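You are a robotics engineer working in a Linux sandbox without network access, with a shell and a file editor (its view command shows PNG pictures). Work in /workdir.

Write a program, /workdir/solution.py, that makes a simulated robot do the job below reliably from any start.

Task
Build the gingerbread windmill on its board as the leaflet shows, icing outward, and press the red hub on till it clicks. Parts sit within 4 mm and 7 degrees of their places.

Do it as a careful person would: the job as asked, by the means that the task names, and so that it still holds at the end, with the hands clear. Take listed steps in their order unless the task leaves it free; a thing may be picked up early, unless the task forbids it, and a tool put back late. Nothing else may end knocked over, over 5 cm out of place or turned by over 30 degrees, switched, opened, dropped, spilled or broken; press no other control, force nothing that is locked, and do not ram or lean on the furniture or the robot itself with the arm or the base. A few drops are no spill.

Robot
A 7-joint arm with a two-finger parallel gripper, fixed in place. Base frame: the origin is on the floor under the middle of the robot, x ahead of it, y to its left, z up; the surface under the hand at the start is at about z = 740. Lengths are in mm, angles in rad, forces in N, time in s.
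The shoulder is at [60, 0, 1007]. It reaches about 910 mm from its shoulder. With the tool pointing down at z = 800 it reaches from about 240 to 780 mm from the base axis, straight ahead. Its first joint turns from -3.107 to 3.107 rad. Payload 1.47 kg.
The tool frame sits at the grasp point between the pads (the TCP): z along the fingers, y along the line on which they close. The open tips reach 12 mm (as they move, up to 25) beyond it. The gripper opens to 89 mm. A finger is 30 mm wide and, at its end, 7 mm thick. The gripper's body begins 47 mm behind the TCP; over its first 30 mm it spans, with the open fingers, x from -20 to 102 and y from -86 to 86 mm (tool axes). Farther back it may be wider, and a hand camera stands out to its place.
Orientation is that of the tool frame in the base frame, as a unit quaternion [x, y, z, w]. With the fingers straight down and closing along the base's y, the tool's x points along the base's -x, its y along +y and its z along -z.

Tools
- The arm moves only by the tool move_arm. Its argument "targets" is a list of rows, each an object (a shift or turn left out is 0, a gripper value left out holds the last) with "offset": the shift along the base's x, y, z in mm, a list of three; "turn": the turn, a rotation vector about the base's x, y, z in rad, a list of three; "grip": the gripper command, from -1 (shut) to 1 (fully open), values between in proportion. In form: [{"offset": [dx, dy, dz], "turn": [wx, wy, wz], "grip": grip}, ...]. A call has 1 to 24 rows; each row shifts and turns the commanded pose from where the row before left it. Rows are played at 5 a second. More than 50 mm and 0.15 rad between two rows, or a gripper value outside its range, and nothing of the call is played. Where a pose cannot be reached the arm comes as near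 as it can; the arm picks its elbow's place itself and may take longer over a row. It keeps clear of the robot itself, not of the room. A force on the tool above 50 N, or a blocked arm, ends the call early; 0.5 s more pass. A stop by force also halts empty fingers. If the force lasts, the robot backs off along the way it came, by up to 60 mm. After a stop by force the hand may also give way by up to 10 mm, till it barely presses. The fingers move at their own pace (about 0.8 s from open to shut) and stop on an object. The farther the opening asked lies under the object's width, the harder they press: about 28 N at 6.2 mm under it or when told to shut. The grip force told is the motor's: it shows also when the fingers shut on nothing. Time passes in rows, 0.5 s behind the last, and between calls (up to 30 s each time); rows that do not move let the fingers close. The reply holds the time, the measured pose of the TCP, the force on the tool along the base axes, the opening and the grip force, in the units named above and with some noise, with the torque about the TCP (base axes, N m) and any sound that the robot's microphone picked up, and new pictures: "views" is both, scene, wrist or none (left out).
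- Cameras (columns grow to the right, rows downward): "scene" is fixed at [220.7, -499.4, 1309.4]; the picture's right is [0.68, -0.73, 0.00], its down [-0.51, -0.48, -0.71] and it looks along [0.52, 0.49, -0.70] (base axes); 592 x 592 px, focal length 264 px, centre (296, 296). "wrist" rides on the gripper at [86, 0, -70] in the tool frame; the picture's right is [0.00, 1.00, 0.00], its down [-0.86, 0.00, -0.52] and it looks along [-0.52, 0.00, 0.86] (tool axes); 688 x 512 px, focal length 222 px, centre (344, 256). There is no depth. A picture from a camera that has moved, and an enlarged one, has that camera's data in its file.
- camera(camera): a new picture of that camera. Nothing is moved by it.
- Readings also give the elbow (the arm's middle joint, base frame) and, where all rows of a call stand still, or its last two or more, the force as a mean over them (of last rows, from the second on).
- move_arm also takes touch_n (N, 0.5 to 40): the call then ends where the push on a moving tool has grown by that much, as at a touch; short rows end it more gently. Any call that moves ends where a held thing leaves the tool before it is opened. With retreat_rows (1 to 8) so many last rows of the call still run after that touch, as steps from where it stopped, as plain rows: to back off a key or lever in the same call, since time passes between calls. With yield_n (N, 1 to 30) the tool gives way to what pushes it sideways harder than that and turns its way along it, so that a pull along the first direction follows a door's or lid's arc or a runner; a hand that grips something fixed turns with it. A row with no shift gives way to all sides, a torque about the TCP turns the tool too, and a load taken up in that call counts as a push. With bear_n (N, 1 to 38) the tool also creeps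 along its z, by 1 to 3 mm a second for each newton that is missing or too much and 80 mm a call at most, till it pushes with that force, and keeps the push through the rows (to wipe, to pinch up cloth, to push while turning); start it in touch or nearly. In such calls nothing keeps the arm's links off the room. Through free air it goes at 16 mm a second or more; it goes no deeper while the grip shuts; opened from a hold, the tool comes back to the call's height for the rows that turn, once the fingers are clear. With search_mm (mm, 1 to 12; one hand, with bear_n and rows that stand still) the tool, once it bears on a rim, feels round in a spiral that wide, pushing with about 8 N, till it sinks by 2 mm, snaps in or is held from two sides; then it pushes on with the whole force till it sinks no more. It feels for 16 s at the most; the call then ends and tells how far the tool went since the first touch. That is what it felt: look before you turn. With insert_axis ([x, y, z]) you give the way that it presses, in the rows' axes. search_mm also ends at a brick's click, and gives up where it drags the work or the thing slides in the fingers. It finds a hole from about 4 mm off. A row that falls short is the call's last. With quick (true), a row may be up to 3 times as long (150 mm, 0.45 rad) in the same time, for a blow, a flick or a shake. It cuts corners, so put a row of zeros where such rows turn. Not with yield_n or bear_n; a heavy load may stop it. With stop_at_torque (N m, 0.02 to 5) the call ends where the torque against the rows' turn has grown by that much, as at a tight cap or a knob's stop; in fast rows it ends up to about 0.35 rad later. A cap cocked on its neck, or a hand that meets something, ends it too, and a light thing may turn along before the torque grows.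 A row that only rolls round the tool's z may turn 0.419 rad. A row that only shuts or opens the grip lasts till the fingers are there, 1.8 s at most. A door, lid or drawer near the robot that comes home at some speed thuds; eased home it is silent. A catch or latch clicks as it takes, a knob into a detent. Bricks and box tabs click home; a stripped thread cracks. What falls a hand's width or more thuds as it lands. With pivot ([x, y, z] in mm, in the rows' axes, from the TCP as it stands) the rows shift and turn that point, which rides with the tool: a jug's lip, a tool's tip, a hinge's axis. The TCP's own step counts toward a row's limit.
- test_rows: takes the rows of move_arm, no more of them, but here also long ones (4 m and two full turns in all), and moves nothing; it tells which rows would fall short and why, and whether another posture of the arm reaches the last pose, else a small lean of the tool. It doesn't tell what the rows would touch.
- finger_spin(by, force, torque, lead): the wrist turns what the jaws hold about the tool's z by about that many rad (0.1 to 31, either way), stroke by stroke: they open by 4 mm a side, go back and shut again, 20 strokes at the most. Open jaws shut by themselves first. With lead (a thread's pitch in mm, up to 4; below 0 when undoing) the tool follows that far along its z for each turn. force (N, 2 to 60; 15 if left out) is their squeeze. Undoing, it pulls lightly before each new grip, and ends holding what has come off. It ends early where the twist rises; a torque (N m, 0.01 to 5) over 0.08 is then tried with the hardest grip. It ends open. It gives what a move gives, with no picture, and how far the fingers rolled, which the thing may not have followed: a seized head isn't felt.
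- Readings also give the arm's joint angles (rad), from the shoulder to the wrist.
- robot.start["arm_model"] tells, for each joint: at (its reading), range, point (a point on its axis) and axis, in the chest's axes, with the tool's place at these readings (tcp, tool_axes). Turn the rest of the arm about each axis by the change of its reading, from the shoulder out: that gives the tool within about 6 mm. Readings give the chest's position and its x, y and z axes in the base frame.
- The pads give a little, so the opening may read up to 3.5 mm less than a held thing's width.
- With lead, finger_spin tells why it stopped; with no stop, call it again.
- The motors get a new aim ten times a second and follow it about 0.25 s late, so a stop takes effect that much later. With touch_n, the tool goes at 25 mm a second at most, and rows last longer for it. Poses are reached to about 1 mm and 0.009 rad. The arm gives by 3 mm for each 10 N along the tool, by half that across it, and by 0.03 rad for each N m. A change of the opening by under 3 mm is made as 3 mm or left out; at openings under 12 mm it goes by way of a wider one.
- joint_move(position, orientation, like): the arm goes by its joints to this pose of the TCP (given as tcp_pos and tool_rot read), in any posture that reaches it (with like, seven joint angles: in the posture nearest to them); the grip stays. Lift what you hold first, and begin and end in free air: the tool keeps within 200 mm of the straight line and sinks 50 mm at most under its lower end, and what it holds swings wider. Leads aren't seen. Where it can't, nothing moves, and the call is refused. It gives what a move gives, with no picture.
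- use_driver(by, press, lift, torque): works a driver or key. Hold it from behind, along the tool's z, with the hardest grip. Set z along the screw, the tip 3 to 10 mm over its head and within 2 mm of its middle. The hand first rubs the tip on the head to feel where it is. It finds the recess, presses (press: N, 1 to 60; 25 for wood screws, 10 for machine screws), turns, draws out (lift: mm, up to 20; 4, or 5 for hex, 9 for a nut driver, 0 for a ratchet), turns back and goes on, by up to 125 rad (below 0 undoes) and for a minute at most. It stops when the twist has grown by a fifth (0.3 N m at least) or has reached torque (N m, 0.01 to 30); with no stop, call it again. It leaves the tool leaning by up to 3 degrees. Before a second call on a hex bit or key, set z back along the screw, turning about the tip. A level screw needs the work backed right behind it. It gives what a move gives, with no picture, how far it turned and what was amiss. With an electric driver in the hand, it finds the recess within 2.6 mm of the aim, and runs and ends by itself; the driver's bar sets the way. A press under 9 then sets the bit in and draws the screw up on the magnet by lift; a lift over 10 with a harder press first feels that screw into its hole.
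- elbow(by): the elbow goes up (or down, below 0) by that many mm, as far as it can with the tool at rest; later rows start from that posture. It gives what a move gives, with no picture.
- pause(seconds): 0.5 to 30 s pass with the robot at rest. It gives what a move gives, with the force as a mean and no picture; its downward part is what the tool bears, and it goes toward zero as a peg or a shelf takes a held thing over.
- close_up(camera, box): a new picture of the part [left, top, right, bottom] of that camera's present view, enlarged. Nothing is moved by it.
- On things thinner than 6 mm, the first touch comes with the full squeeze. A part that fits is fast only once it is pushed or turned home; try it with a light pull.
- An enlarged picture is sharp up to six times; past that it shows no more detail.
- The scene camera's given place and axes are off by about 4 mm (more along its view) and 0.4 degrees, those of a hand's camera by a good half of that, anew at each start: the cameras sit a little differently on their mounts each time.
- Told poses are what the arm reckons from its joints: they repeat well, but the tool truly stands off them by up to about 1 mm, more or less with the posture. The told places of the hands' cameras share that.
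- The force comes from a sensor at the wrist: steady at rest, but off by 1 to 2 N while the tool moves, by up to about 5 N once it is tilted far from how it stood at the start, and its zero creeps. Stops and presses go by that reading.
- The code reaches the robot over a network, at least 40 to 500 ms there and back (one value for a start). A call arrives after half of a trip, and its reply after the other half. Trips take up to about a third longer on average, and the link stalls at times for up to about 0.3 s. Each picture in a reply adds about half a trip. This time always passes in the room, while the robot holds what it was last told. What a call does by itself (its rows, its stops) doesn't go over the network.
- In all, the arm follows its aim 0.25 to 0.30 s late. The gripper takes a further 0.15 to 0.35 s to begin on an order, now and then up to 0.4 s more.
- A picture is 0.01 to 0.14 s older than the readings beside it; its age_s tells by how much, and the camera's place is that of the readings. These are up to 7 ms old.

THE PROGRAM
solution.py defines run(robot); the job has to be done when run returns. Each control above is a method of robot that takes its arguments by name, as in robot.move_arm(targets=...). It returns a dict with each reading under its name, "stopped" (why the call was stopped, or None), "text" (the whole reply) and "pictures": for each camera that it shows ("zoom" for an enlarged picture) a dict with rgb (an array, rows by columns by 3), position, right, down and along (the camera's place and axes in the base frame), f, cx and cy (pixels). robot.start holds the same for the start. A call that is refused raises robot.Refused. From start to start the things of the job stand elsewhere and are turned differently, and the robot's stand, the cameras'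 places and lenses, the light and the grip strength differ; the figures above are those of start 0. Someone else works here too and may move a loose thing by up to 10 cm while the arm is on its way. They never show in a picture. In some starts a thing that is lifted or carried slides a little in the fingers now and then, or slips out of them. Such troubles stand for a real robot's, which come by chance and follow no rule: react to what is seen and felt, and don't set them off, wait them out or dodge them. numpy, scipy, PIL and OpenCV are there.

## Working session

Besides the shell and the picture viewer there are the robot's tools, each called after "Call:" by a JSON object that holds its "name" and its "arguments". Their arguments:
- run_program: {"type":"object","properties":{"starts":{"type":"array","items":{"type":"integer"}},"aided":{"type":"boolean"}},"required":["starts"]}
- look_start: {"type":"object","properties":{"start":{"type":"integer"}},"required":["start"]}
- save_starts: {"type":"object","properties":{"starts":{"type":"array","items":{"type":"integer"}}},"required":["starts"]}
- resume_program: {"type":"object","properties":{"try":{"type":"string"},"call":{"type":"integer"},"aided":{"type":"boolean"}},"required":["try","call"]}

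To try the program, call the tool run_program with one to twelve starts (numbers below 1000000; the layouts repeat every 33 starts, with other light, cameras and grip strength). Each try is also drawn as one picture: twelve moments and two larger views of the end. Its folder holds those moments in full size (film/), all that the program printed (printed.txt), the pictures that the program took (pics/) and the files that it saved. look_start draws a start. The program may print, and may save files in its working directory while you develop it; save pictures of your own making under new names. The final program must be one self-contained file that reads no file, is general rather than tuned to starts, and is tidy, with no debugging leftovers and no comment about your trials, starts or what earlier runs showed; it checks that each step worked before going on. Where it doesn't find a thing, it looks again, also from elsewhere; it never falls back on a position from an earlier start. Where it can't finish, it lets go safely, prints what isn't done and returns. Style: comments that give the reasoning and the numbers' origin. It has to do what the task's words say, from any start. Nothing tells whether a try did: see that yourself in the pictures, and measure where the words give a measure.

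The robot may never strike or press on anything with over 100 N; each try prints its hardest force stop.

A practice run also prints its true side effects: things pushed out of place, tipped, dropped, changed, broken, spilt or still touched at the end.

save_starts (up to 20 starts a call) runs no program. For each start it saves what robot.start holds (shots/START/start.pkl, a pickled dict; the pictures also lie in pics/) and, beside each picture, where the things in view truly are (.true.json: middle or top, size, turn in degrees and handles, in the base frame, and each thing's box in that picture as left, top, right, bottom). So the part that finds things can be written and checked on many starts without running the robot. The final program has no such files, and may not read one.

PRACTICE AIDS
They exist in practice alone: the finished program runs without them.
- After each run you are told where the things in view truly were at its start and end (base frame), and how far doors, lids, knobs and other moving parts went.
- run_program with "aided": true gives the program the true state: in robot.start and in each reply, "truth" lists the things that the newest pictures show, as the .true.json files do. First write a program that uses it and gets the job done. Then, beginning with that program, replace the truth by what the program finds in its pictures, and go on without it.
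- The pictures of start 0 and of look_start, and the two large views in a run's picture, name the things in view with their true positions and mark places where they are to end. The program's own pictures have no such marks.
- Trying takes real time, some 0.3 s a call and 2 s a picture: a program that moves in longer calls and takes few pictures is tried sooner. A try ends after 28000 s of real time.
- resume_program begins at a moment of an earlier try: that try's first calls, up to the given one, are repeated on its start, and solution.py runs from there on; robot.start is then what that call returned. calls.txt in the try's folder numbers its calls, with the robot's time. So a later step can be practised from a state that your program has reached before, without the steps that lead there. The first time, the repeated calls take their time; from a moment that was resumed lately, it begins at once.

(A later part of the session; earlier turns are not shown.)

```bash
cd /workdir; cat src/g_rig.py src/h_find.py
```

```text
# ---------------------------------------------------------- moving and seeing

TABLE = 740         # height of the table's top, as given


class Trouble(Exception):
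    """A step has not worked out; the message says how."""


class Dropped(Trouble):
    """The part has left the fingers."""


class NoWay(Trouble):
    """A move cannot be made; nothing has been touched."""


class Moved(Trouble):
    """The board is not where it was."""


def spread(shift, turn):
    """Six spreads, from those of the shift (mm) and of the turn (degrees)."""
    return np.r_[np.broadcast_to(shift, 3), np.broadcast_to(turn, 3) * DEG]


class Rig:
    """The robot, with what it knows of the things round it."""

    def __init__(self, robot):
        self.robot, self.arm = robot, Arm(robot.start)
        self.wrist, self.scene = (Camera(name, robot.start["pictures"][name]) for name in ("wrist", "scene"))
        self.things = []        # all that stands on the table or is held
        self.held, self.held_opening, self.sounds = None, None, []
        self.hold = Body("hold", None, np.eye(4), HAND)     # sits between the pads and carries the held part
        self.read(robot.start)

    def read(self, reply):
        self.tool = pose(reply["tcp_pos"], Rotation.from_quat(reply["tool_rot"]).as_rotvec())
        self.q, self.opening, self.grip = np.array(reply["joint angles"]), reply["opening"], reply["finger_force"]
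        self.stopped = reply["stopped"]
        self.settled = False
        self.sounds += [reply["heard"]] if reply.get("heard") else []
        if self.held and (self.opening < self.held_opening - 3 or "left the tool" in (self.stopped or "")):
            raise Dropped(f"the {self.let_go().name} slipped out of the fingers")

    def let_go(self):
        part, self.held = self.held, None
        part.place, part.parent = part.at(self.tool), None
        return part

    # Keeping clear

    def cloud(self, but=(), near=None, within=400):
        """Surface points of the things that stand about."""
        clouds = [np.zeros((0, 3))]
        for thing in self.things:
            if thing not in but and thing is not self.held:
                clouds.append(apply(thing.at(), thing.solid.cloud))
        points = np.vstack(clouds)
        return points if near is None else points[np.linalg.norm(points - near, axis=1) < within]

    def hand_room(self, tool, opening, cloud, load=None, enough=25):
        """The room (counted up to `enough`) round the hand and its load, to a cloud and to the table."""
        places, halves = hand_boxes(round(opening))
        if load is not None:
            solid, place = load
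            places = np.r_[places, [place @ pose(solid.middle)]]
            halves = np.r_[halves, [(solid.high - solid.low) / 2]]
        extent = np.einsum("kij,kj->ki", np.abs(places[:, :3, :3]), halves) + enough
        points = apply(inv(tool), cloud)
        points = points[np.all((points > (places[:, :3, 3] - extent).min(0))
                               & (points < (places[:, :3, 3] + extent).max(0)), 1)]
        placed = tool @ places
        lowest = np.min(placed[:, 2, 3] - np.sum(np.abs(placed[:, 2, :3]) * halves, 1))
        # Only the fingers are known to a millimetre; all else has to keep 4 mm more.
        return min(enough, lowest - TABLE, box_distance(places[:4], halves[:4], points),
                   box_distance(places[4:], halves[4:], points) - 4)

    def arm_room(self, q, cloud):
        """The same for the links from the elbow to the hand, which are some 60 mm in radius."""
        chain = self.arm.chain(q)[:, 1:]
        line = np.linspace(chain[:, :-1], chain[:, 1:], 8).reshape(-1, 3)
        cloud = cloud[cloud[:, 2] > line[:, 2].min() - 100]
        nearest = cKDTree(cloud).query(line)[0].min() if len(cloud) else np.inf
        return min(nearest, line[:, 2].min() - TABLE) - 60

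    def load(self):
        return self.held and (self.held.solid, self.held.at(np.eye(4)))

    def free(self, tools, margin):
        cloud = self.cloud()
        return all(self.hand_room(T, self.opening, cloud, self.load(), margin + 1) >= margin for T in tools)

    # Moving

    def glide(self, *legs, **options):
        """Go along straight legs (goal, mm a row). Tells whether nothing stopped the tool."""
        rows, at = [], self.tool
        for goal, pace in legs:
            shift, turn = goal[:3, 3] - at[:3, 3], turn_of(goal @ inv(at))
            count = int(np.ceil(max(np.linalg.norm(shift) / pace, np.linalg.norm(turn) / min(0.12, pace / 150), 1e-3)))
            rows += [dict(offset=(shift / count).tolist(), turn=(turn / count).tolist())] * count
            at = goal
        for first in range(0, len(rows), 24):
            self.read(self.robot.move_arm(targets=rows[first:first + 24], **options))
            if self.stopped:
                return False
        return True

    def jaws(self, opening):
        """The opening follows the command in proportion, from 0 to 89 mm."""
        self.read(self.robot.move_arm(targets=[dict(grip=float(np.clip(opening / 44.5 - 1, -1, 1)))]))

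    def perches(self, tool, q, cloud):
        """A chain of poses (with postures) that leads up and away from the things, by free straight steps."""
        def room(T):
            return self.hand_room(T, self.opening, cloud, self.load(), 40)

        chain = [(tool, q)]
        while len(chain) < 8:
            tool, q = chain[-1]
            inward, margin = unit((self.arm.shoulder - tool[:3, 3]) * (1, 1, 0)), min(room(tool) - 1, 8)
            ways = unit([EZ, EZ + inward, EZ - inward, EZ + np.cross(EZ, inward), EZ - np.cross(EZ, inward),
                         inward + EZ / 4, EZ + 0.4 * inward, EZ - 0.4 * inward, -tool[:3, 2]])
            goals = np.array([shifted(tool, way * 45) for way in ways])
            postures, reached = self.arm.follow(goals, np.tile(q, (len(goals), 1)))
            reached &= np.abs(postures - q).max(1) < 0.7
            worth = np.array([room(T) for T in goals]) + 25 * ways[:, 2] - 10 * self.arm.strain(postures)
            for k in np.argsort(-worth):
                if reached[k] and all(room(between(tool, goals[k], share)) >= margin for share in (0.2, 0.45, 0.7, 1)):
                    chain.append((goals[k], postures[k]))
                    break
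            else:
                break
        return chain

    def swing_is_free(self, a, b, cloud):
        """Joints that turn evenly from a to b must keep 25 mm all round; the model is good to 6 mm."""
        q = np.linspace(a, b, 2 + int(np.abs(b - a).max() / 0.05))
        tools = self.arm.forward(q)[0]
        return all(self.hand_room(T, self.opening, cloud, self.load(), 30) > 25
                   for T in tools[np.argsort(tools[:, 2, 3])]) and self.arm_room(q, cloud) > 25

    def travel(self, goal, q, look=None):
        """Go to a pose and posture: out of the near things in lines, over by the joints, in again in lines.

        `look` is called on the way in, two steps before the goal.
        """
        cloud = self.cloud()[::3]
        starts, ends = self.perches(self.tool, self.q, cloud), self.perches(goal, q, cloud)
        first = min(2, len(ends) - 1) if look else 0
        pairs = sorted(itertools.product(range(len(starts)), range(first, len(ends))), key=sum)
        for detour, (i, j) in itertools.product((False, True), pairs):
            a, b = starts[i][1], ends[j][1]
            stops = [a, self.arm.drawn_in(a), self.arm.drawn_in(b), b] if detour else [a, b]
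            if all(self.swing_is_free(*leg, cloud) for leg in zip(stops, stops[1:])):
                break
        else:
            raise NoWay("there is no free way for the arm")
        self.follow(starts[1:i + 1])
        for stop in stops[1:-1]:
            self.swing(self.arm.forward(stop[None])[0][0], stop)
        self.swing(*ends[j])
        self.follow(ends[first:j][::-1])
        if look:
            look()
        self.follow(ends[:first][::-1])

    def follow(self, perches):
        if not self.glide(*[(tool, 25) for tool, _ in perches]):
            raise Trouble(f"the arm was stopped on its way ({self.stopped})")

    def swing(self, goal, q, depth=0):
        """A move by the joints; one that strays far from the straight line is made in halves."""
        tools = self.arm.forward(np.linspace(self.q, q, 9))[0][:, :3, 3]
        stray = np.linalg.norm(tools - np.linspace(tools[0], tools[-1], 9), axis=1).max()
        try:
            if stray > 160 or tools[:, 2].min() < min(tools[0, 2], tools[-1, 2]) - 35:
                raise self.robot.Refused("too wide a swing")
            self.read(self.robot.joint_move(position=goal[:3, 3].tolist(), like=q.tolist(),
                                            orientation=Rotation.from_matrix(goal[:3, :3]).as_quat().tolist()))
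        except self.robot.Refused as refusal:
            if depth == 3:
                raise NoWay(f"the arm cannot make a move ({refusal})") from None
            half = (self.q + q) / 2
            self.swing(self.arm.forward(half[None])[0][0], half, depth + 1)
            self.swing(goal, q, depth + 1)
        if self.stopped:
            raise Trouble(f"the arm was stopped on its way ({self.stopped})")

    def visit(self, tools, margin=30):
        """Go to the best of some free poses; earlier ones are preferred. Tells whether there was one."""
        tools = np.reshape(tools, (-1, 4, 4))
        q, strain = self.arm.postures(tools)
        cost = strain + 0.03 * np.arange(len(q)) + 0.05 * np.abs(q - self.q).max(1)
        free = (k for k in np.argsort(cost)[:np.isfinite(cost).sum()]
                if self.free([tools[k]], margin) and self.arm_room(q[[k]], self.cloud()) > 30)
        for k in itertools.islice(free, 3):
            with contextlib.suppress(NoWay):
                self.travel(tools[k], q[k])
                return True
        return False

    # Seeing

    def aimed(self, point, turn, slope, distance, bank=0):
        """The tool's pose that has the camera look at a point.

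        The line of sight runs `turn` degrees off the way from the shoulder and `slope` degrees off straight
        down (at -31 the fingers hang plumb); then it is banked sideways.
        """
        ahead = level(heading(point - self.arm.shoulder) + turn * DEG)
        sight = ahead * np.sin(slope * DEG) - EZ * np.cos(slope * DEG)
        return pose(point, ahead * bank * DEG) @ frame(-sight * distance, np.cross(ahead, EZ), sight) @ inv(MOUNT)

    def picture(self, points=None, camera=None):
        """A picture, enlarged (six times at most) to as much as holds the given points."""
        if not self.settled:        # the arm creeps on for a moment after a move
            self.read(self.robot.pause(seconds=0.5))
        self.settled, camera = True, camera or self.wrist
        size = camera.size
        if points is not None:
            p = apply(inv(camera.at(self.tool)), points)
            pixels = np.clip(p[:, :2] / np.maximum(p[:, 2:], 10) * camera.f + size / 2, 0, size)
            half = size * np.clip(np.max((np.ptp(pixels, axis=0) + 20) / size), 1 / 6, 1) / 2
            middle = np.clip((pixels.min(0) + pixels.max(0)) / 2, half, size - half)
        if points is None or half[0] > 0.45 * size[0]:
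            picture = self.robot.camera(camera=camera.name)["pictures"][camera.name]
        else:
            box = np.r_[middle - half, middle + half].tolist()
            picture = self.robot.close_up(camera=camera.name, box=box)["pictures"]["zoom"]
        return self.view(picture, camera, self.tool, self.q)

    def view(self, picture, camera, tool, q):
        robot = [Body("hand", hand_solid(round(self.opening), camera is self.scene), np.eye(4), HAND)]
        if camera is self.scene:
            robot.append(Body("arm", self.arm.solid(q), np.eye(4)))
        return View(picture, camera, tool, robot)

    def shown(self, tool, q):
        """The area of the held part, in pixels, that the scene camera would see with the arm in this posture."""
        view = self.view(self.robot.start["pictures"]["scene"], self.scene, tool, q)
        return np.sum(view.render([self.held] + [t for t in self.hiding(view) if t is not self.held])[1] == 0)

    def hiding(self, view):
        return self.things + view.robot

    def fit(self, views, seen, free, **options):
        return Fit(views, seen, free, self.hiding, **options)

# ------------------------------------------------------------ finding things

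def feature(view, name):
    """For each pixel, 0 to 1: a stuff's colour, or a local contrast that no colour cast changes."""
    logs = np.log(cv2.GaussianBlur(view.rgb, (0, 0), 0.7) + 6)
    light, patch = logs.mean(-1), np.ones((11, 11), np.uint8)
    if name == "bluish":
        blue = logs[..., 2] - logs[..., 0]
        return np.clip((cv2.morphologyEx(blue, cv2.MORPH_TOPHAT, patch) - 0.05) / 0.15, 0, 1) * (
            blue > np.median(blue))
    dark = np.clip((cv2.morphologyEx(light, cv2.MORPH_BLACKHAT, patch) - 0.05) / 0.3, 0, 1)
    if name == "dark":
        return dark
    if name == "print":
        paper = likeness(cv2.dilate(view.rgb, patch), STUFFS.index("paper"))
        return paper * np.minimum(8 * cv2.blur(dark, (21, 21)), 1)
    alike = likeness(cv2.GaussianBlur(view.rgb, (0, 0), 0.7), STUFFS.index(name))
    if name == "sack":      # marzipan is yellower (0.15 on this scale) than the trays' wood (0.07)
        return alike * np.clip((logs @ np.float32([-1, 2, -1]) - 0.08) / 0.05, 0, 1)
    return alike


class Chart:
    """What some views show, laid onto level planes, but for what known bodies hide."""

    def __init__(self, views, known, centre, reach, cell):
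        self.views, self.cell = views, cell
        steps = np.arange(-reach, reach + 1, cell)
        self.grid = np.stack(np.meshgrid(centre[0] + steps, centre[1] + steps, [0.0]), -1)[:, :, 0]
        self.clear = [np.float32(view.render(known(view))[1] < 0) for view in views]
        self.features, self.layers = {}, {}

    def layer(self, name, z):
        if name not in self.features:
            self.features[name] = [np.float32(feature(view, name)) for view in self.views]
        if (name, z) not in self.layers:
            total, weight = 0, 0
            for view, image, clear in zip(self.views, self.features[name], self.clear):
                pixels, depth = view.project(self.grid + EZ * z)
                blur = max(0.5, 0.5 * self.cell * view.f / np.median(np.abs(depth)))
                both = view.sample(cv2.GaussianBlur(np.dstack([image * clear, clear]), (0, 0), blur), pixels)
                both *= view.inside(pixels, depth)[..., None]
                total, weight = total + both[..., 0], weight + both[..., 1]
            self.layers[name, z] = np.float32(total / np.maximum(weight, 0.5))
        return self.layers[name, z]

    def search(self, marks, floor, turns, count=1, apart=60):
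        """The level poses on a floor at which marks (feature, points, weight) fit best, with their scores."""
        size = int(max(np.linalg.norm(points[:, :2], axis=1).max() for _, points, _ in marks) / self.cell) + 2
        best, best_yaw = np.full((2,) + self.grid.shape[:2], -np.inf)
        for yaw in np.arange(turns) * 2 * np.pi / turns:
            kernels = collections.defaultdict(lambda: np.zeros((2 * size + 1,) * 2, np.float32))
            for name, points, weight in marks:
                x, y, z = np.round(apply(pose(turn=EZ * yaw), points) / self.cell / (1, 1, 3)).astype(int).T
                for height in np.unique(z):
                    here = z == height
                    np.add.at(kernels[name, floor + 3 * self.cell * height], (y[here] + size, x[here] + size),
                              weight / len(points))
            score = sum(cv2.filter2D(self.layer(*key), -1, kernel, borderType=cv2.BORDER_CONSTANT)
                        for key, kernel in kernels.items())
            best_yaw[score > best] = yaw
            best = np.maximum(best, score)
        found = []
        for _ in range(count):
            at = np.unravel_index(best.argmax(), best.shape)
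            found.append((best[at], pose(self.grid[at] + EZ * floor, EZ * best_yaw[at])))
            best[np.linalg.norm(self.grid - self.grid[at], axis=-1) < apart] = -np.inf
        return found


def patch(x, y, z=0, step=8):
    """Points all over a level rectangle."""
    return np.array(list(itertools.product(*(np.linspace(a, b, 1 + int((b - a) / step)) for a, b in (x, y)), [z])))


def rim(x, y, z=0):
    """Points round a level rectangle of these half sizes."""
    return np.vstack([patch((-x, x), (s * y, s * y), z, 4) for s in (1, -1)]
                     + [patch((s * x, s * x), (-y, y), z, 4) for s in (1, -1)])


def board_marks():
    """Blue rails on blank icing, inside a dark rim."""
    rails = SOLIDS["board"].cloud[SOLIDS["board"].cloud[:, 2] > 4][::4]
    icing = patch((-135, 135), (-95, 95))
    blank = icing[cKDTree(rails).query(icing)[0] > 14]
    return [("bluish", rails, 1), ("bluish", blank, -1), ("dark", rim(149, 109), 0.7), ("dark", blank, -0.7)]


def rack_pose(packing, kind):
    height, pitch = RESTING.get(kind, (0, 0))
    return pose((*packing[kind], height), EX * pitch)


def tray_marks(packing):
    """Wood with the biscuits standing on it, and no wood round it."""
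    biscuits = np.vstack([apply(rack_pose(packing, kind), SOLIDS[kind].cloud[::12])
                          for kind in ("wall", "gable", "roof")])
    biscuits = biscuits[biscuits[:, 2] < 80]
    other_way = biscuits * (-1, -1, 1)
    return [("wood", patch((-135, 135), (-146, 146), step=15), 1), ("wood", rim(160, 171), -1),
            ("bread", biscuits, 1), ("bread", other_way, -0.5)]


def leaflet_marks():
    """The lower part of a printed sheet, with bare table before it and beside it."""
    sheet = patch((-195, 195), (10, 100), step=15)
    sheet[:, 2] = sheet[:, 1] * 257 / 140
    beside = np.vstack([patch((s * 235, s * 235), (0, 50)) for s in (1, -1)])
    beside[:, 2] = beside[:, 1] * 257 / 140
    return [("print", sheet, 1), ("print", patch((-195, 195), (-45, -25), step=15), -0.7), ("print", beside, -0.3)]


def attitudes(kind):
    """The ways in which a part can rest on a level floor, with its middle over the origin."""
    solid = SOLIDS[kind]
    for pitch in dict(sack=(0, 90), stick=(0,), axle=(-4.5,)).get(kind, (0, 90, -90)):
        T = pose(turn=EX * pitch * DEG) @ pose(-solid.middle)
        yield shifted(T, -EZ * apply(T, solid.cloud)[:, 2].min())


def part_marks(kind, attitude):
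    """A part's main colour all over it, and none of that colour round it."""
    stuff = dict(fork="green", point="green", axle="yellow", hub="red", stick="red", sack="sack").get(kind, "bread")
    points = apply(attitude, SOLIDS[kind].cloud)
    around = patch(*np.c_[points.min(0) - 20, points.max(0) + 20][:2], min(points[:, 2].mean(), 16), 4)
    around = around[np.abs(cKDTree(points[:, :2]).query(around[:, :2])[0] - 14) < 4]
    if kind == "axle":
        collar = np.abs(SOLIDS[kind].cloud[:, 1] + COLLAR / 2) < COLLAR / 2
        return [(stuff, points[collar], 0.7), ("dark", points[~collar], 0.5), (stuff, around, -1)]
    return [(stuff, points, 1), (stuff, around, -1)]
```

```bash
cd /workdir; cat src/i_grasp.py src/j_survey.py src/k_seats.py
```

```text
# ------------------------------------------------------- choosing the grasps

# pose: the tool in the part's frame; width: of the part between the pads; depth: how far the tips pass its top.
Grasp = collections.namedtuple("Grasp", "cost pose width depth")
# A way to take a part or to set it down: the part's pose, and the shift that frees it from its rack or seat.
Berth = collections.namedtuple("Berth", "cost pose out tag", defaults=[None])
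Stance = collections.namedtuple("Stance", "cost berth q")
Plan = collections.namedtuple("Plan", "cost grasp pick drop")

PLAY = 10           # the jaws stand this much wider than the part when they come and go
STANDOFF = 12       # free way left before a part or a seat, for the last look
ACROSS = pose(turn=EZ * np.pi / 2)


def pinches(solid, contact, width, plane, tilts, depths, step):
    """Grasps that close along y of `plane`, on `contact` points that lie in its x and z.

    The tool comes from above, tilted within that plane. A grasp is better the more of the contact
    the pads cover, the shorter the lever of the part's weight, and the more upright the tool.
    """
    found = []
    palm = [a[10:] for a in hand_boxes(round(width))]
    for tilt, side in itertools.product(tilts, (1, -1)):
        base = plane @ pose(turn=EY * tilt * DEG) @ frame((0, 0, 0), side * EX, -EZ)
        across, _, along = apply(inv(base), contact).T
        body = apply(inv(base), solid.cloud[::2])
        for x, depth in itertools.product(np.arange(-90, 91, step), depths):
            strip = np.abs(across - x) < 14
            if not strip.any():
                continue
            tip = along[strip].min() + depth
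            tcp = np.array([x, 0, tip - reach_of_tips(width)])
            covered = strip & (along < tip - 1)
            if covered.any() and box_distance(*palm, body - tcp) > 5:
                lever = np.linalg.norm((contact[covered].mean(0) - contact.mean(0))[:2])
                off_centre = across[covered].mean() - x
                # The camera sees the part's foot better when the tilt brings the camera down.
                cost = (0.5 * (tilt / 45) ** 2 + 0.3 * (lever / 50) ** 2 + 0.3 * (off_centre / 10) ** 2
                        + 0.004 * max(-side * tilt, 0))
                top = body[np.abs(body[:, 0] - x) < 20, 2].min()
                found.append((covered.sum(), cost, base @ pose(tcp), tip - top))
    most = max(f[0] for f in found)
    return sorted((Grasp(cost + 1.5 * (1 - n / most) ** 2, T, width, depth) for n, cost, T, depth in found
                   if n > 0.18 * most), key=lambda g: g.cost)


def face_points(solid):
    """Points all over the middle plane of a biscuit."""
    loops = [np.float32(loop[:, [0, 2]]) for loop in next(f for f in solid.faces if f[1][1] < -0.99)[0]]
    grid = patch(*np.c_[solid.low, solid.high][[0, 2]], step=2)[:, :2]
    return np.array([(x, 0, z) for x, z in grid if sum(cv2.pointPolygonTest(p, (x, z), False) > 0 for p in loops) == 1])


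@functools.lru_cache(maxsize=None)
def grasps_of(kind):
    """Biscuits are taken by their faces, round parts across their axis."""
    if kind == "hub ends":
        disc = patch((-12, 12), (-12, 12), step=1.5)[:, [0, 2, 1]]
        disc = disc[np.linalg.norm(disc, axis=1) < 11] - 8 * EY
        return pinches(SOLIDS["hub"], disc, 16, pose(-8 * EY), [0], (9, 10), 30)
    solid = SOLIDS[kind]
    if kind == "sack":
        return pinches(solid, np.linspace(3 * EZ, 20 * EZ, 18), 28, FLAT, range(0, 61, 10), (7, 10, 13, 16), 5)
    if kind in ("axle", "hub", "stick"):
        ends, width, depths = dict(axle=((-COLLAR, 0), 24, (8, 13)), hub=((-15, 0), 24, (9, 14)),
                                   stick=((-50, 50), 16, (3.5, 5, 8)))[kind]
        return pinches(solid, np.linspace(*ends, 30)[:, None] * EY, width, ACROSS, range(-40, 41, 10), depths,
                       15 if kind == "stick" else 3)
    return pinches(solid, face_points(solid), 2 * HALF, FLAT, range(-60, 61, 15), (14, 19, 24, 30), 10)


def backed(tool, grasp):
    """The tool drawn back along its fingers till they are clear of the part."""
    return tool @ pose(-EZ * (grasp.depth + STANDOFF))


class End:
    """One end of a carry. Tells how well each grasp serves there, and keeps what it has worked out."""

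    def __init__(self, rig, berths, but):
        self.rig, self.berths, self.reachable, self.best = rig, berths, {}, {}
        cloud = rig.cloud(but)
        distance = np.linalg.norm(cloud - berths[0].pose[:3, 3], axis=1)
        self.coarse = cloud[::4]
        self.near = np.vstack([cloud[distance < 130], self.coarse[(distance[::4] >= 130) & (distance[::4] < 400)]])

    def reach(self, grasps):
        """Find the berths at which the arm can come, go and free the part, the easiest first."""
        grasps, arm = [g for g in grasps if id(g) not in self.reachable], self.rig.arm
        pairs = list(itertools.product(grasps, self.berths))
        if not pairs:
            return
        tools = np.array([berth.pose @ grasp.pose for grasp, berth in pairs])
        q, cost = arm.postures(tools)
        for others in ([backed(T, grasp) for T, (grasp, _) in zip(tools, pairs)],
                       [shifted(T, berth.out) for T, (_, berth) in zip(tools, pairs)]):
            alive = np.flatnonzero(np.isfinite(cost))
            if len(alive):
                there, reached = arm.follow(np.array(others)[alive], q[alive])
                steady = reached & (np.abs(there - q[alive]).max(1) < 1)
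                cost[alive] = np.where(steady, np.maximum(cost[alive], arm.strain(there)), np.inf)
        found = [Stance(c + berth.cost, berth, posture) for c, (_, berth), posture in zip(cost, pairs, q)]
        for k, grasp in enumerate(grasps):
            self.reachable[id(grasp)] = sorted(found[k * len(self.berths):][:len(self.berths)], key=lambda s: s.cost)

    def least(self, grasp):
        return self.reachable[id(grasp)][0].cost

    def stance(self, grasp):
        """The cheapest stance once tight places are paid for; it costs infinity if there is none."""
        if id(grasp) not in self.best:
            best = Stance(np.inf, None, None)
            for stance in self.reachable[id(grasp)]:
                if stance.cost >= best.cost:
                    break
                room = self.room(grasp, stance.berth)
                cost = stance.cost + 0.8 * (1 - room / 6) ** 2
                if room >= 0.7 and cost < best.cost and self.rig.arm_room(stance.q[None], self.coarse) > 12:
                    best = stance._replace(cost=cost)
            self.best[id(grasp)] = best
        return self.best[id(grasp)]

    def room(self, grasp, berth):
        tool, gape, room = berth.pose @ grasp.pose, grasp.width + PLAY, 6
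        for T, opening in ([(tool, gape), (tool, grasp.width)]
                           + [(between(tool, backed(tool, grasp), s), gape) for s in (0.5, 1)]
                           + [(shifted(tool, berth.out * s), grasp.width) for s in (0.3, 0.6, 1)]):
            room = self.rig.hand_room(T, opening, self.near, enough=room)
            if room < 0.7:
                break
        return room


def plan(grasps, pick, drop):
    """The cheapest grasp that serves at both ends; the plan costs infinity if there is none."""
    best = Plan(np.inf, None, None, None)
    for first in range(0, len(grasps), 12):
        # Savings of under 0.3 are not worth a longer search.
        batch = [g for g in grasps[first:first + 12] if g.cost < best.cost - 0.3]
        pick.reach(batch)
        drop.reach(batch)
        for grasp in batch:
            if grasp.cost + pick.least(grasp) + drop.least(grasp) < best.cost:
                if grasp.cost + pick.least(grasp) + drop.stance(grasp).cost < best.cost:
                    here, there = pick.stance(grasp), drop.stance(grasp)
                    best = min(best, Plan(grasp.cost + here.cost + there.cost, grasp, here, there), key=lambda p: p.cost)
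    return best

# -------------------------------------------------------- surveying the table

BOARD_TOP, TRAY_TOP = TABLE + 14, TABLE + 8
# Bearings (degrees) and distance from the shoulder of the spots from which the whole table is looked over.
SWEEPS = ((-35, 25, 85), 400), ((115, 55, -5, -65), 480), ((-50, 10, 70), 300)


class Survey:
    """Finds the board, the trays with their parts, the leaflet and the sacks, and finds things again."""

    def __init__(self, rig):
        self.rig = rig
        self.board, self.trays, self.parts = Body("board", SOLIDS["board"], np.eye(4)), [], []

    def begin(self):
        rig, views = self.rig, []
        rig.jaws(89)
        rig.glide((shifted(rig.tool, EZ * max(1, TABLE + 370 - rig.tool[2, 3])), 45))
        for sweep in SWEEPS:
            views += self.sweep(*sweep)
            rig.things, self.trays = [self.board], []
            if self.find_board(views, rig.arm.shoulder, 900) and self.find_trays(views) and self.find_leaflet(views):
                break
        if not self.trays:
            raise Trouble("the board and the two trays were not found")
        for place in self.likely_places("sack", views, self.board.at()[:3, 3], 750, 2, upright=True):
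            self.add(Body("sack", SOLIDS["sack"], place))
        self.calibrate()
        self.fit_trays(views, spread((3, 3, 0.5), (0, 0, 1)))

    def add(self, part):
        self.parts.append(part)
        self.rig.things.append(part)
        return part

    def riders(self, base):
        """A tray or the board, and all that stands on it."""
        return [thing for thing in self.rig.things if thing.rides_on(base)]

    # Looking

    def sweep(self, bearings, radius):
        """Look down from 500 mm, which is above all that stands on the table."""
        rig, views = self.rig, []
        for bearing in bearings:
            spot = rig.arm.shoulder * (1, 1, 0) + level(bearing * DEG) * radius + EZ * TABLE
            if rig.visit([rig.aimed(spot, 0, -slope, 500) for slope in (6, 12, 18, 24)]):
                views.append(rig.picture())
        return views

    def look_round(self, spot, size):
        """Pictures of all within `size` of a spot, from three sides and by the scene camera."""
        rig, views = self.rig, []
        area = spot + size * np.array(list(itertools.product((-1, 1), (-1, 1), (-0.2, 0.7))))
        for bank in (22, 0, -22):
            if rig.visit([rig.aimed(spot, 0, slope, distance, bank)
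                          for distance in size + np.array([130, 230, 330]) for slope in (0, -15, 15, -30, 30, 42)], 50):
                views.append(rig.picture(area))
        return views + [rig.picture(area, rig.scene)]

    def balance(self, views):
        """The board's icing tells the colour of the light; the tints are given for icing at a grey of 185."""
        icing = np.vstack([view.rgb[view.render([self.board] + view.robot)[2] == STUFFS.index("icing")] for view in views])
        if len(icing) > 500:
            cast = np.float32(np.median(icing, 0) / 185)
            views[0].mount.white = views[0].mount.white * cast
            for view in views:
                view.rgb /= cast

    # The large things

    def find_board(self, views, centre, reach):
        rig, board, riders = self.rig, self.board, self.riders(self.board)
        chart = Chart(views, lambda view: [t for t in rig.hiding(view) if t not in riders], centre, reach, 6)
        built = [("bread", apply(t.place, t.solid.cloud[::12]), 0.2) for t in riders if t.name in ("wall", "gable")]
        for _, board.place in chart.search(board_marks() + built, BOARD_TOP, 120, 2):
            if not self.trays:
                self.balance(views)
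            if rig.fit(views, riders, {board: spread((5, 5, 1), (0, 0, 2))}).support[board] > 0.4:
                return True
        return False

    def board_stays(self, view):
        """Whether a picture shows the board where it was, if it shows enough of it."""
        before = self.board.place
        fit = self.rig.fit([view], self.riders(self.board), {self.board: spread((3, 3, 1), (0, 0, 1))})
        (shift, turn), self.board.place = gap(before, self.board.place), before
        return fit.length[self.board] < 300 or (fit.support[self.board] > 0.4 and shift < 5 and turn < 2 * DEG)

    def watch_board(self):
        if not self.board_stays(self.rig.picture(apply(self.board.at(), self.board.solid.corners))):
            raise Moved("the board is not where it was")

    def follow_board(self):
        """Find the board again, with all that stands on it; someone may have moved it by up to 100 mm."""
        before = self.board.place
        if not self.find_board(self.look_round(before[:3, 3], 270), before[:3, 3], 330):
            self.board.place = before
            raise Trouble("the board was not found again")

    def find_trays(self, views):
        """The two trays look much alike, so they are told apart as a pair."""
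        rig = self.rig
        chart = Chart(views, rig.hiding, self.board.at()[:3, 3], 750, 8)
        found = [chart.search(tray_marks(packing), TRAY_TOP, 72, 2, 250) for packing in PACKING]
        pair = max((p for p in itertools.product(*found) if gap(p[0][1], p[1][1])[0] > 250),
                   key=lambda p: p[0][0] + p[1][0])
        if min(score for score, _ in pair) < 0.9:
            return False
        self.trays, self.parts = [Body("tray", solid, place) for solid, (_, place) in zip(TRAYS, pair)], []
        rig.things += self.trays
        for tray, packing in zip(self.trays, PACKING):
            for kind in packing:
                self.add(Body(kind, SOLIDS[kind], rack_pose(packing, kind), tray))
        self.fit_trays(views, spread((6, 6, 1), (0, 0, 2.5)))
        return True

    def fit_trays(self, views, doubt):
        for tray in self.trays:
            self.rig.fit(views, self.riders(tray), {tray: doubt})

    def find_leaflet(self, views):
        """The leaflet stands near the board, and in the arm's way."""
        rig, found = self.rig, []
        chart = Chart(views, rig.hiding, self.board.at()[:3, 3], 750, 8)
        for score, place in chart.search(leaflet_marks(), TRAY_TOP, 72, 3, 150):
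            if gap(place, self.board.at())[0] < 450:
                leaflet = Body("leaflet", LEAFLET, place)
                fit = rig.fit(views, [leaflet], {leaflet: spread((15, 10, 1), (0, 0, 3))})
                if fit.support[leaflet] > 0.45:
                    found.append((score + fit.support[leaflet] * min(1, fit.length[leaflet] / 400), leaflet))
        if found:
            rig.things.append(max(found, key=lambda f: f[0])[1])
        return bool(found)

    def calibrate(self):
        """The cameras' true places: the bare board must lie still when seen from all sides."""
        rig, board = self.rig, self.board
        for _ in range(3):
            views, sides, middle = [], [], board.at()[:3, 3]
            for turn, slope, bank in ((0, 15, 0), (0, -15, 35), (90, -31, 0), (180, -31, 0), (-90, -31, 0), (0, -15, -35)):
                if rig.visit([rig.aimed(middle, turn + aside, slope + lean, distance, bank)
                              for distance in (220, 280) for aside, lean in ((0, 0), (30, 0), (-30, 0), (0, 15), (0, -15))]):
                    if len(views) in (1, 3):
                        sides.append(rig.picture(apply(board.at(), board.solid.corners), rig.scene))
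                    views.append(rig.picture())
            before = board.place
            rig.fit(views, [board], {board: spread((4, 4, 1.5), (0.1, 0.1, 1)), rig.wrist: spread(2.5, 0.25)}, passes=4)
            if len(views) > 3 and all(self.board_stays(view) for view in views):
                self.balance(sides)
                if rig.fit(sides, [board], {rig.scene: spread((4, 4, 6), 0.4)}).support[board] > 0.4:
                    return
            rig.wrist.place, board.place = MOUNT, before
            self.follow_board()
        raise Trouble("the board was not seen well enough to set up the cameras")

    # Loose parts

    def base_under(self, point):
        """The tray or the board that lies under a point; None for the bare table."""
        return next((base for base in self.trays + [self.board]
                     if np.all(np.abs(apply(inv(base.at()), point)[:2]) < base.solid.high[:2] + 3)), None)

    def likely_places(self, kind, views, centre, reach, count, but=None, upright=False):
        """Poses in which a part of this kind, resting on what lies there, would explain the pictures best."""
        open_to_view = self.trays + [self.board, but]
        chart = Chart(views, lambda view: [t for t in self.rig.hiding(view) if t not in open_to_view], centre, reach, 4)
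        places = []
        for attitude in list(attitudes(kind))[:1 if upright else None]:
            round_in_plan = abs(attitude[2, AXES[kind]]) > 0.9 if kind in AXES else False
            for score, place in chart.search(part_marks(kind, attitude), TABLE + 6, 1 if round_in_plan else 36, count, 30):
                base = self.base_under(place[:3, 3])
                place[2, 3] = base.at()[2, 3] if base else TABLE
                places += [(score, place @ attitude)] if score > 0.2 else []
        return [place for _, place in sorted(places, key=lambda p: -p[0])]

    def make_out(self, part, spot, guesses=()):
        """Look closely round a spot, and give the part the pose there that explains most of its contour."""
        rig, found, before = self.rig, [], part.place
        views = self.look_round(np.r_[spot[:2], TRAY_TOP], 150)
        tries = [(place, spread((8, 2, 2), 3)) for place in guesses]
        tries += [(place, spread(4, 7)) for place in self.likely_places(part.name, views, spot, 260, 2, part)]
        for part.place, doubt in tries:
            rig.fit(views, [part], {part: doubt})
            fit = rig.fit(views, [part], {part: doubt / 2})
            if fit.support[part] > 0.5 and fit.cover[part] > 0.55 and fit.length[part] > 60:
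                found.append((fit.merit(part), part.place))
        part.place = max(found, key=lambda f: f[0])[1] if found else before
        return bool(found)

    def locate(self, part, spot, guesses=()):
        """Find a loose part: near a spot first, then all over the table."""
        part.place, part.parent = part.at(), None
        views, sweeps, spots = [], list(SWEEPS), [spot]
        while not any(self.make_out(part, spot, guesses) for spot in spots):
            if not sweeps:
                raise Trouble(f"a {part.name} was not found")
            views += self.sweep(*sweeps.pop(0))
            places = self.likely_places(part.name, views, self.board.at()[:3, 3], 750, 1, part)
            spots, guesses = [place[:3, 3] for place in places[:1]], ()
        part.parent = self.base_under(apply(part.place, part.solid.middle))
        if part.parent:
            part.place = inv(part.parent.at()) @ part.place

# ------------------------------------------------------- what the leaflet shows

# pose: of the part on the board (or on a tray); out: the shift that frees it; anchors: the parts that it goes onto.
Seat = collections.namedtuple("Seat", "name kind pose out anchors tray", defaults=[None])


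def pair_of(kind, make, out, anchors=()):
    """The seats of a left and a right part; `make` gives the pose for the side's sign along the board's x."""
    return [Seat(f"{side} {kind}", kind, make(sign), out, [a.replace("*", side) for a in anchors])
            for side, sign in (("left", -1), ("right", 1))]


def roof_pose(sign):
    """A roof lies on the gables' 45 degree slopes, with its eave in their notches at (56.2, 98.2)."""
    return frame((sign * 56.2, 30, 98.2), sign * EY, (-sign, 0, 1)) @ pose(-HALF * EY)


WALLS, GABLES = ["left wall", "right wall"], ["front gable", "back gable"]
STEPS = [
    pair_of("wall", lambda s: pose((34 * s, 30, 0), EZ * s * np.pi / 2), 7 * EZ),
    [Seat("front gable", "gable", pose((0, -6, 0)), 100 * EZ, WALLS),
     Seat("back gable", "gable", pose((0, 66, 0), EZ * np.pi), 100 * EZ, WALLS)],
    [Seat("axle", "axle", pose((0, -9.5, RIDGE)), -86 * EY, GABLES)],
    [Seat("sail", "sail", pose((0, -10.2 - COLLAR - HALF, RIDGE)), -(PIN - COLLAR) * EY, ["axle"])],
    [Seat("hub", "hub", pose((0, -10.5 - STUB, RIDGE)), -(PIN - STUB) * EY, ["axle"])],
    pair_of("roof", roof_pose, 8 * EZ, GABLES),
    [Seat("stick", "stick", pose((0, 30, 158.3)), 6 * EZ, GABLES)],
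    pair_of("fork", lambda s: pose((108 * s, 45, 0)), 7 * EZ),
    pair_of("point", lambda s: pose((108 * s, 45, 0), EZ * np.pi / 2), 72 * EZ, ["* fork"]),
    pair_of("fence", lambda s: pose((103 * s, -75, 0)), 7 * EZ),
    pair_of("sack", lambda s: pose((30 * s, -82, 0)), 5 * EZ)]
SEATS = {seat.name: seat for step in STEPS for seat in step}


def resting_places(packing, kind):
    """Poses in which a tray can take a part, and how high the part has to be lifted out of each."""
    if kind == "sack":      # two lanes between the grooves are bare on either tray
        return [(pose((x, y, 0)), 3) for x in (-110, 0, 110) for y in (0, 85)]
    if kind in ("axle", "stick"):
        return [(rack_pose(packing, kind), 14)] if kind in packing else []
    places = []
    for groove, way in itertools.product(sorted(set(packing) & set(GROOVES)), (0, np.pi)):
        spot, (half, height) = pose((*packing[groove], 0), EZ * way), GROOVES[groove]
        if kind == "hub":       # it lies on the edges of the two rails
            places.append((spot @ pose(EZ * (height + np.sqrt(12 ** 2 - SLOT ** 2)), EZ * np.pi / 2) @ pose(8 * EY), 3))
        elif GROOVES[kind][1] >= height and (kind != "sail" or groove == "sail"):
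            places.append((spot @ pose(EZ * RESTING.get(kind, (0,))[0]), height))
    return places


def twins(kind):
    """Turns after which a part looks the same (some of them, where it is round)."""
    flips = [np.eye(4), pose(turn=EZ * np.pi)]
    quarters = [pose(turn=EY * k * np.pi / 2) for k in range(4)]
    rolls = [pose(turn=EY * a * DEG) for a in (0, 20, -20, 40, -40)]
    return dict(fork=flips, point=flips, fence=flips, axle=quarters, hub=rolls,
                sail=[a @ b for a in quarters for b in flips], stick=[a @ b for a in rolls[:3] for b in flips],
                sack=[pose(turn=EZ * a * DEG) for a in range(0, 360, 30)]).get(kind, flips[:1])


def releases(kind):
    """Where, seen from its seat, a part may be let go, and what that costs."""
    if kind == "roof":
        # A finger is under the roof, so it is set into the notches steeper and falls the last bit.
        return [(0.6 * (a / 20) ** 2, pose((0, HALF, 2 * HALF * np.sin(a * DEG)), EX * a * DEG) @ pose(-HALF * EY))
                for a in (4, 10, 15, 20, 25, 30, 36)]
    lifts = (0, 2, 4) if kind in ("stick", "point") else (0,)
    return [(0.08 * lift, pose(EZ * lift) @ twin) for lift in lifts for twin in twins(kind)]


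@functools.lru_cache(maxsize=None)
def contacts(name, anchor):
    """The points of an anchor, in its own frame, that a seated part touches or nearly so."""
    seat, other = SEATS[name], SEATS[anchor]
    part = apply(inv(other.pose) @ seat.pose, SOLIDS[seat.kind].cloud)
    points = SOLIDS[other.kind].cloud
    return points[np.argsort(cKDTree(part).query(points)[0])[:40]]
```

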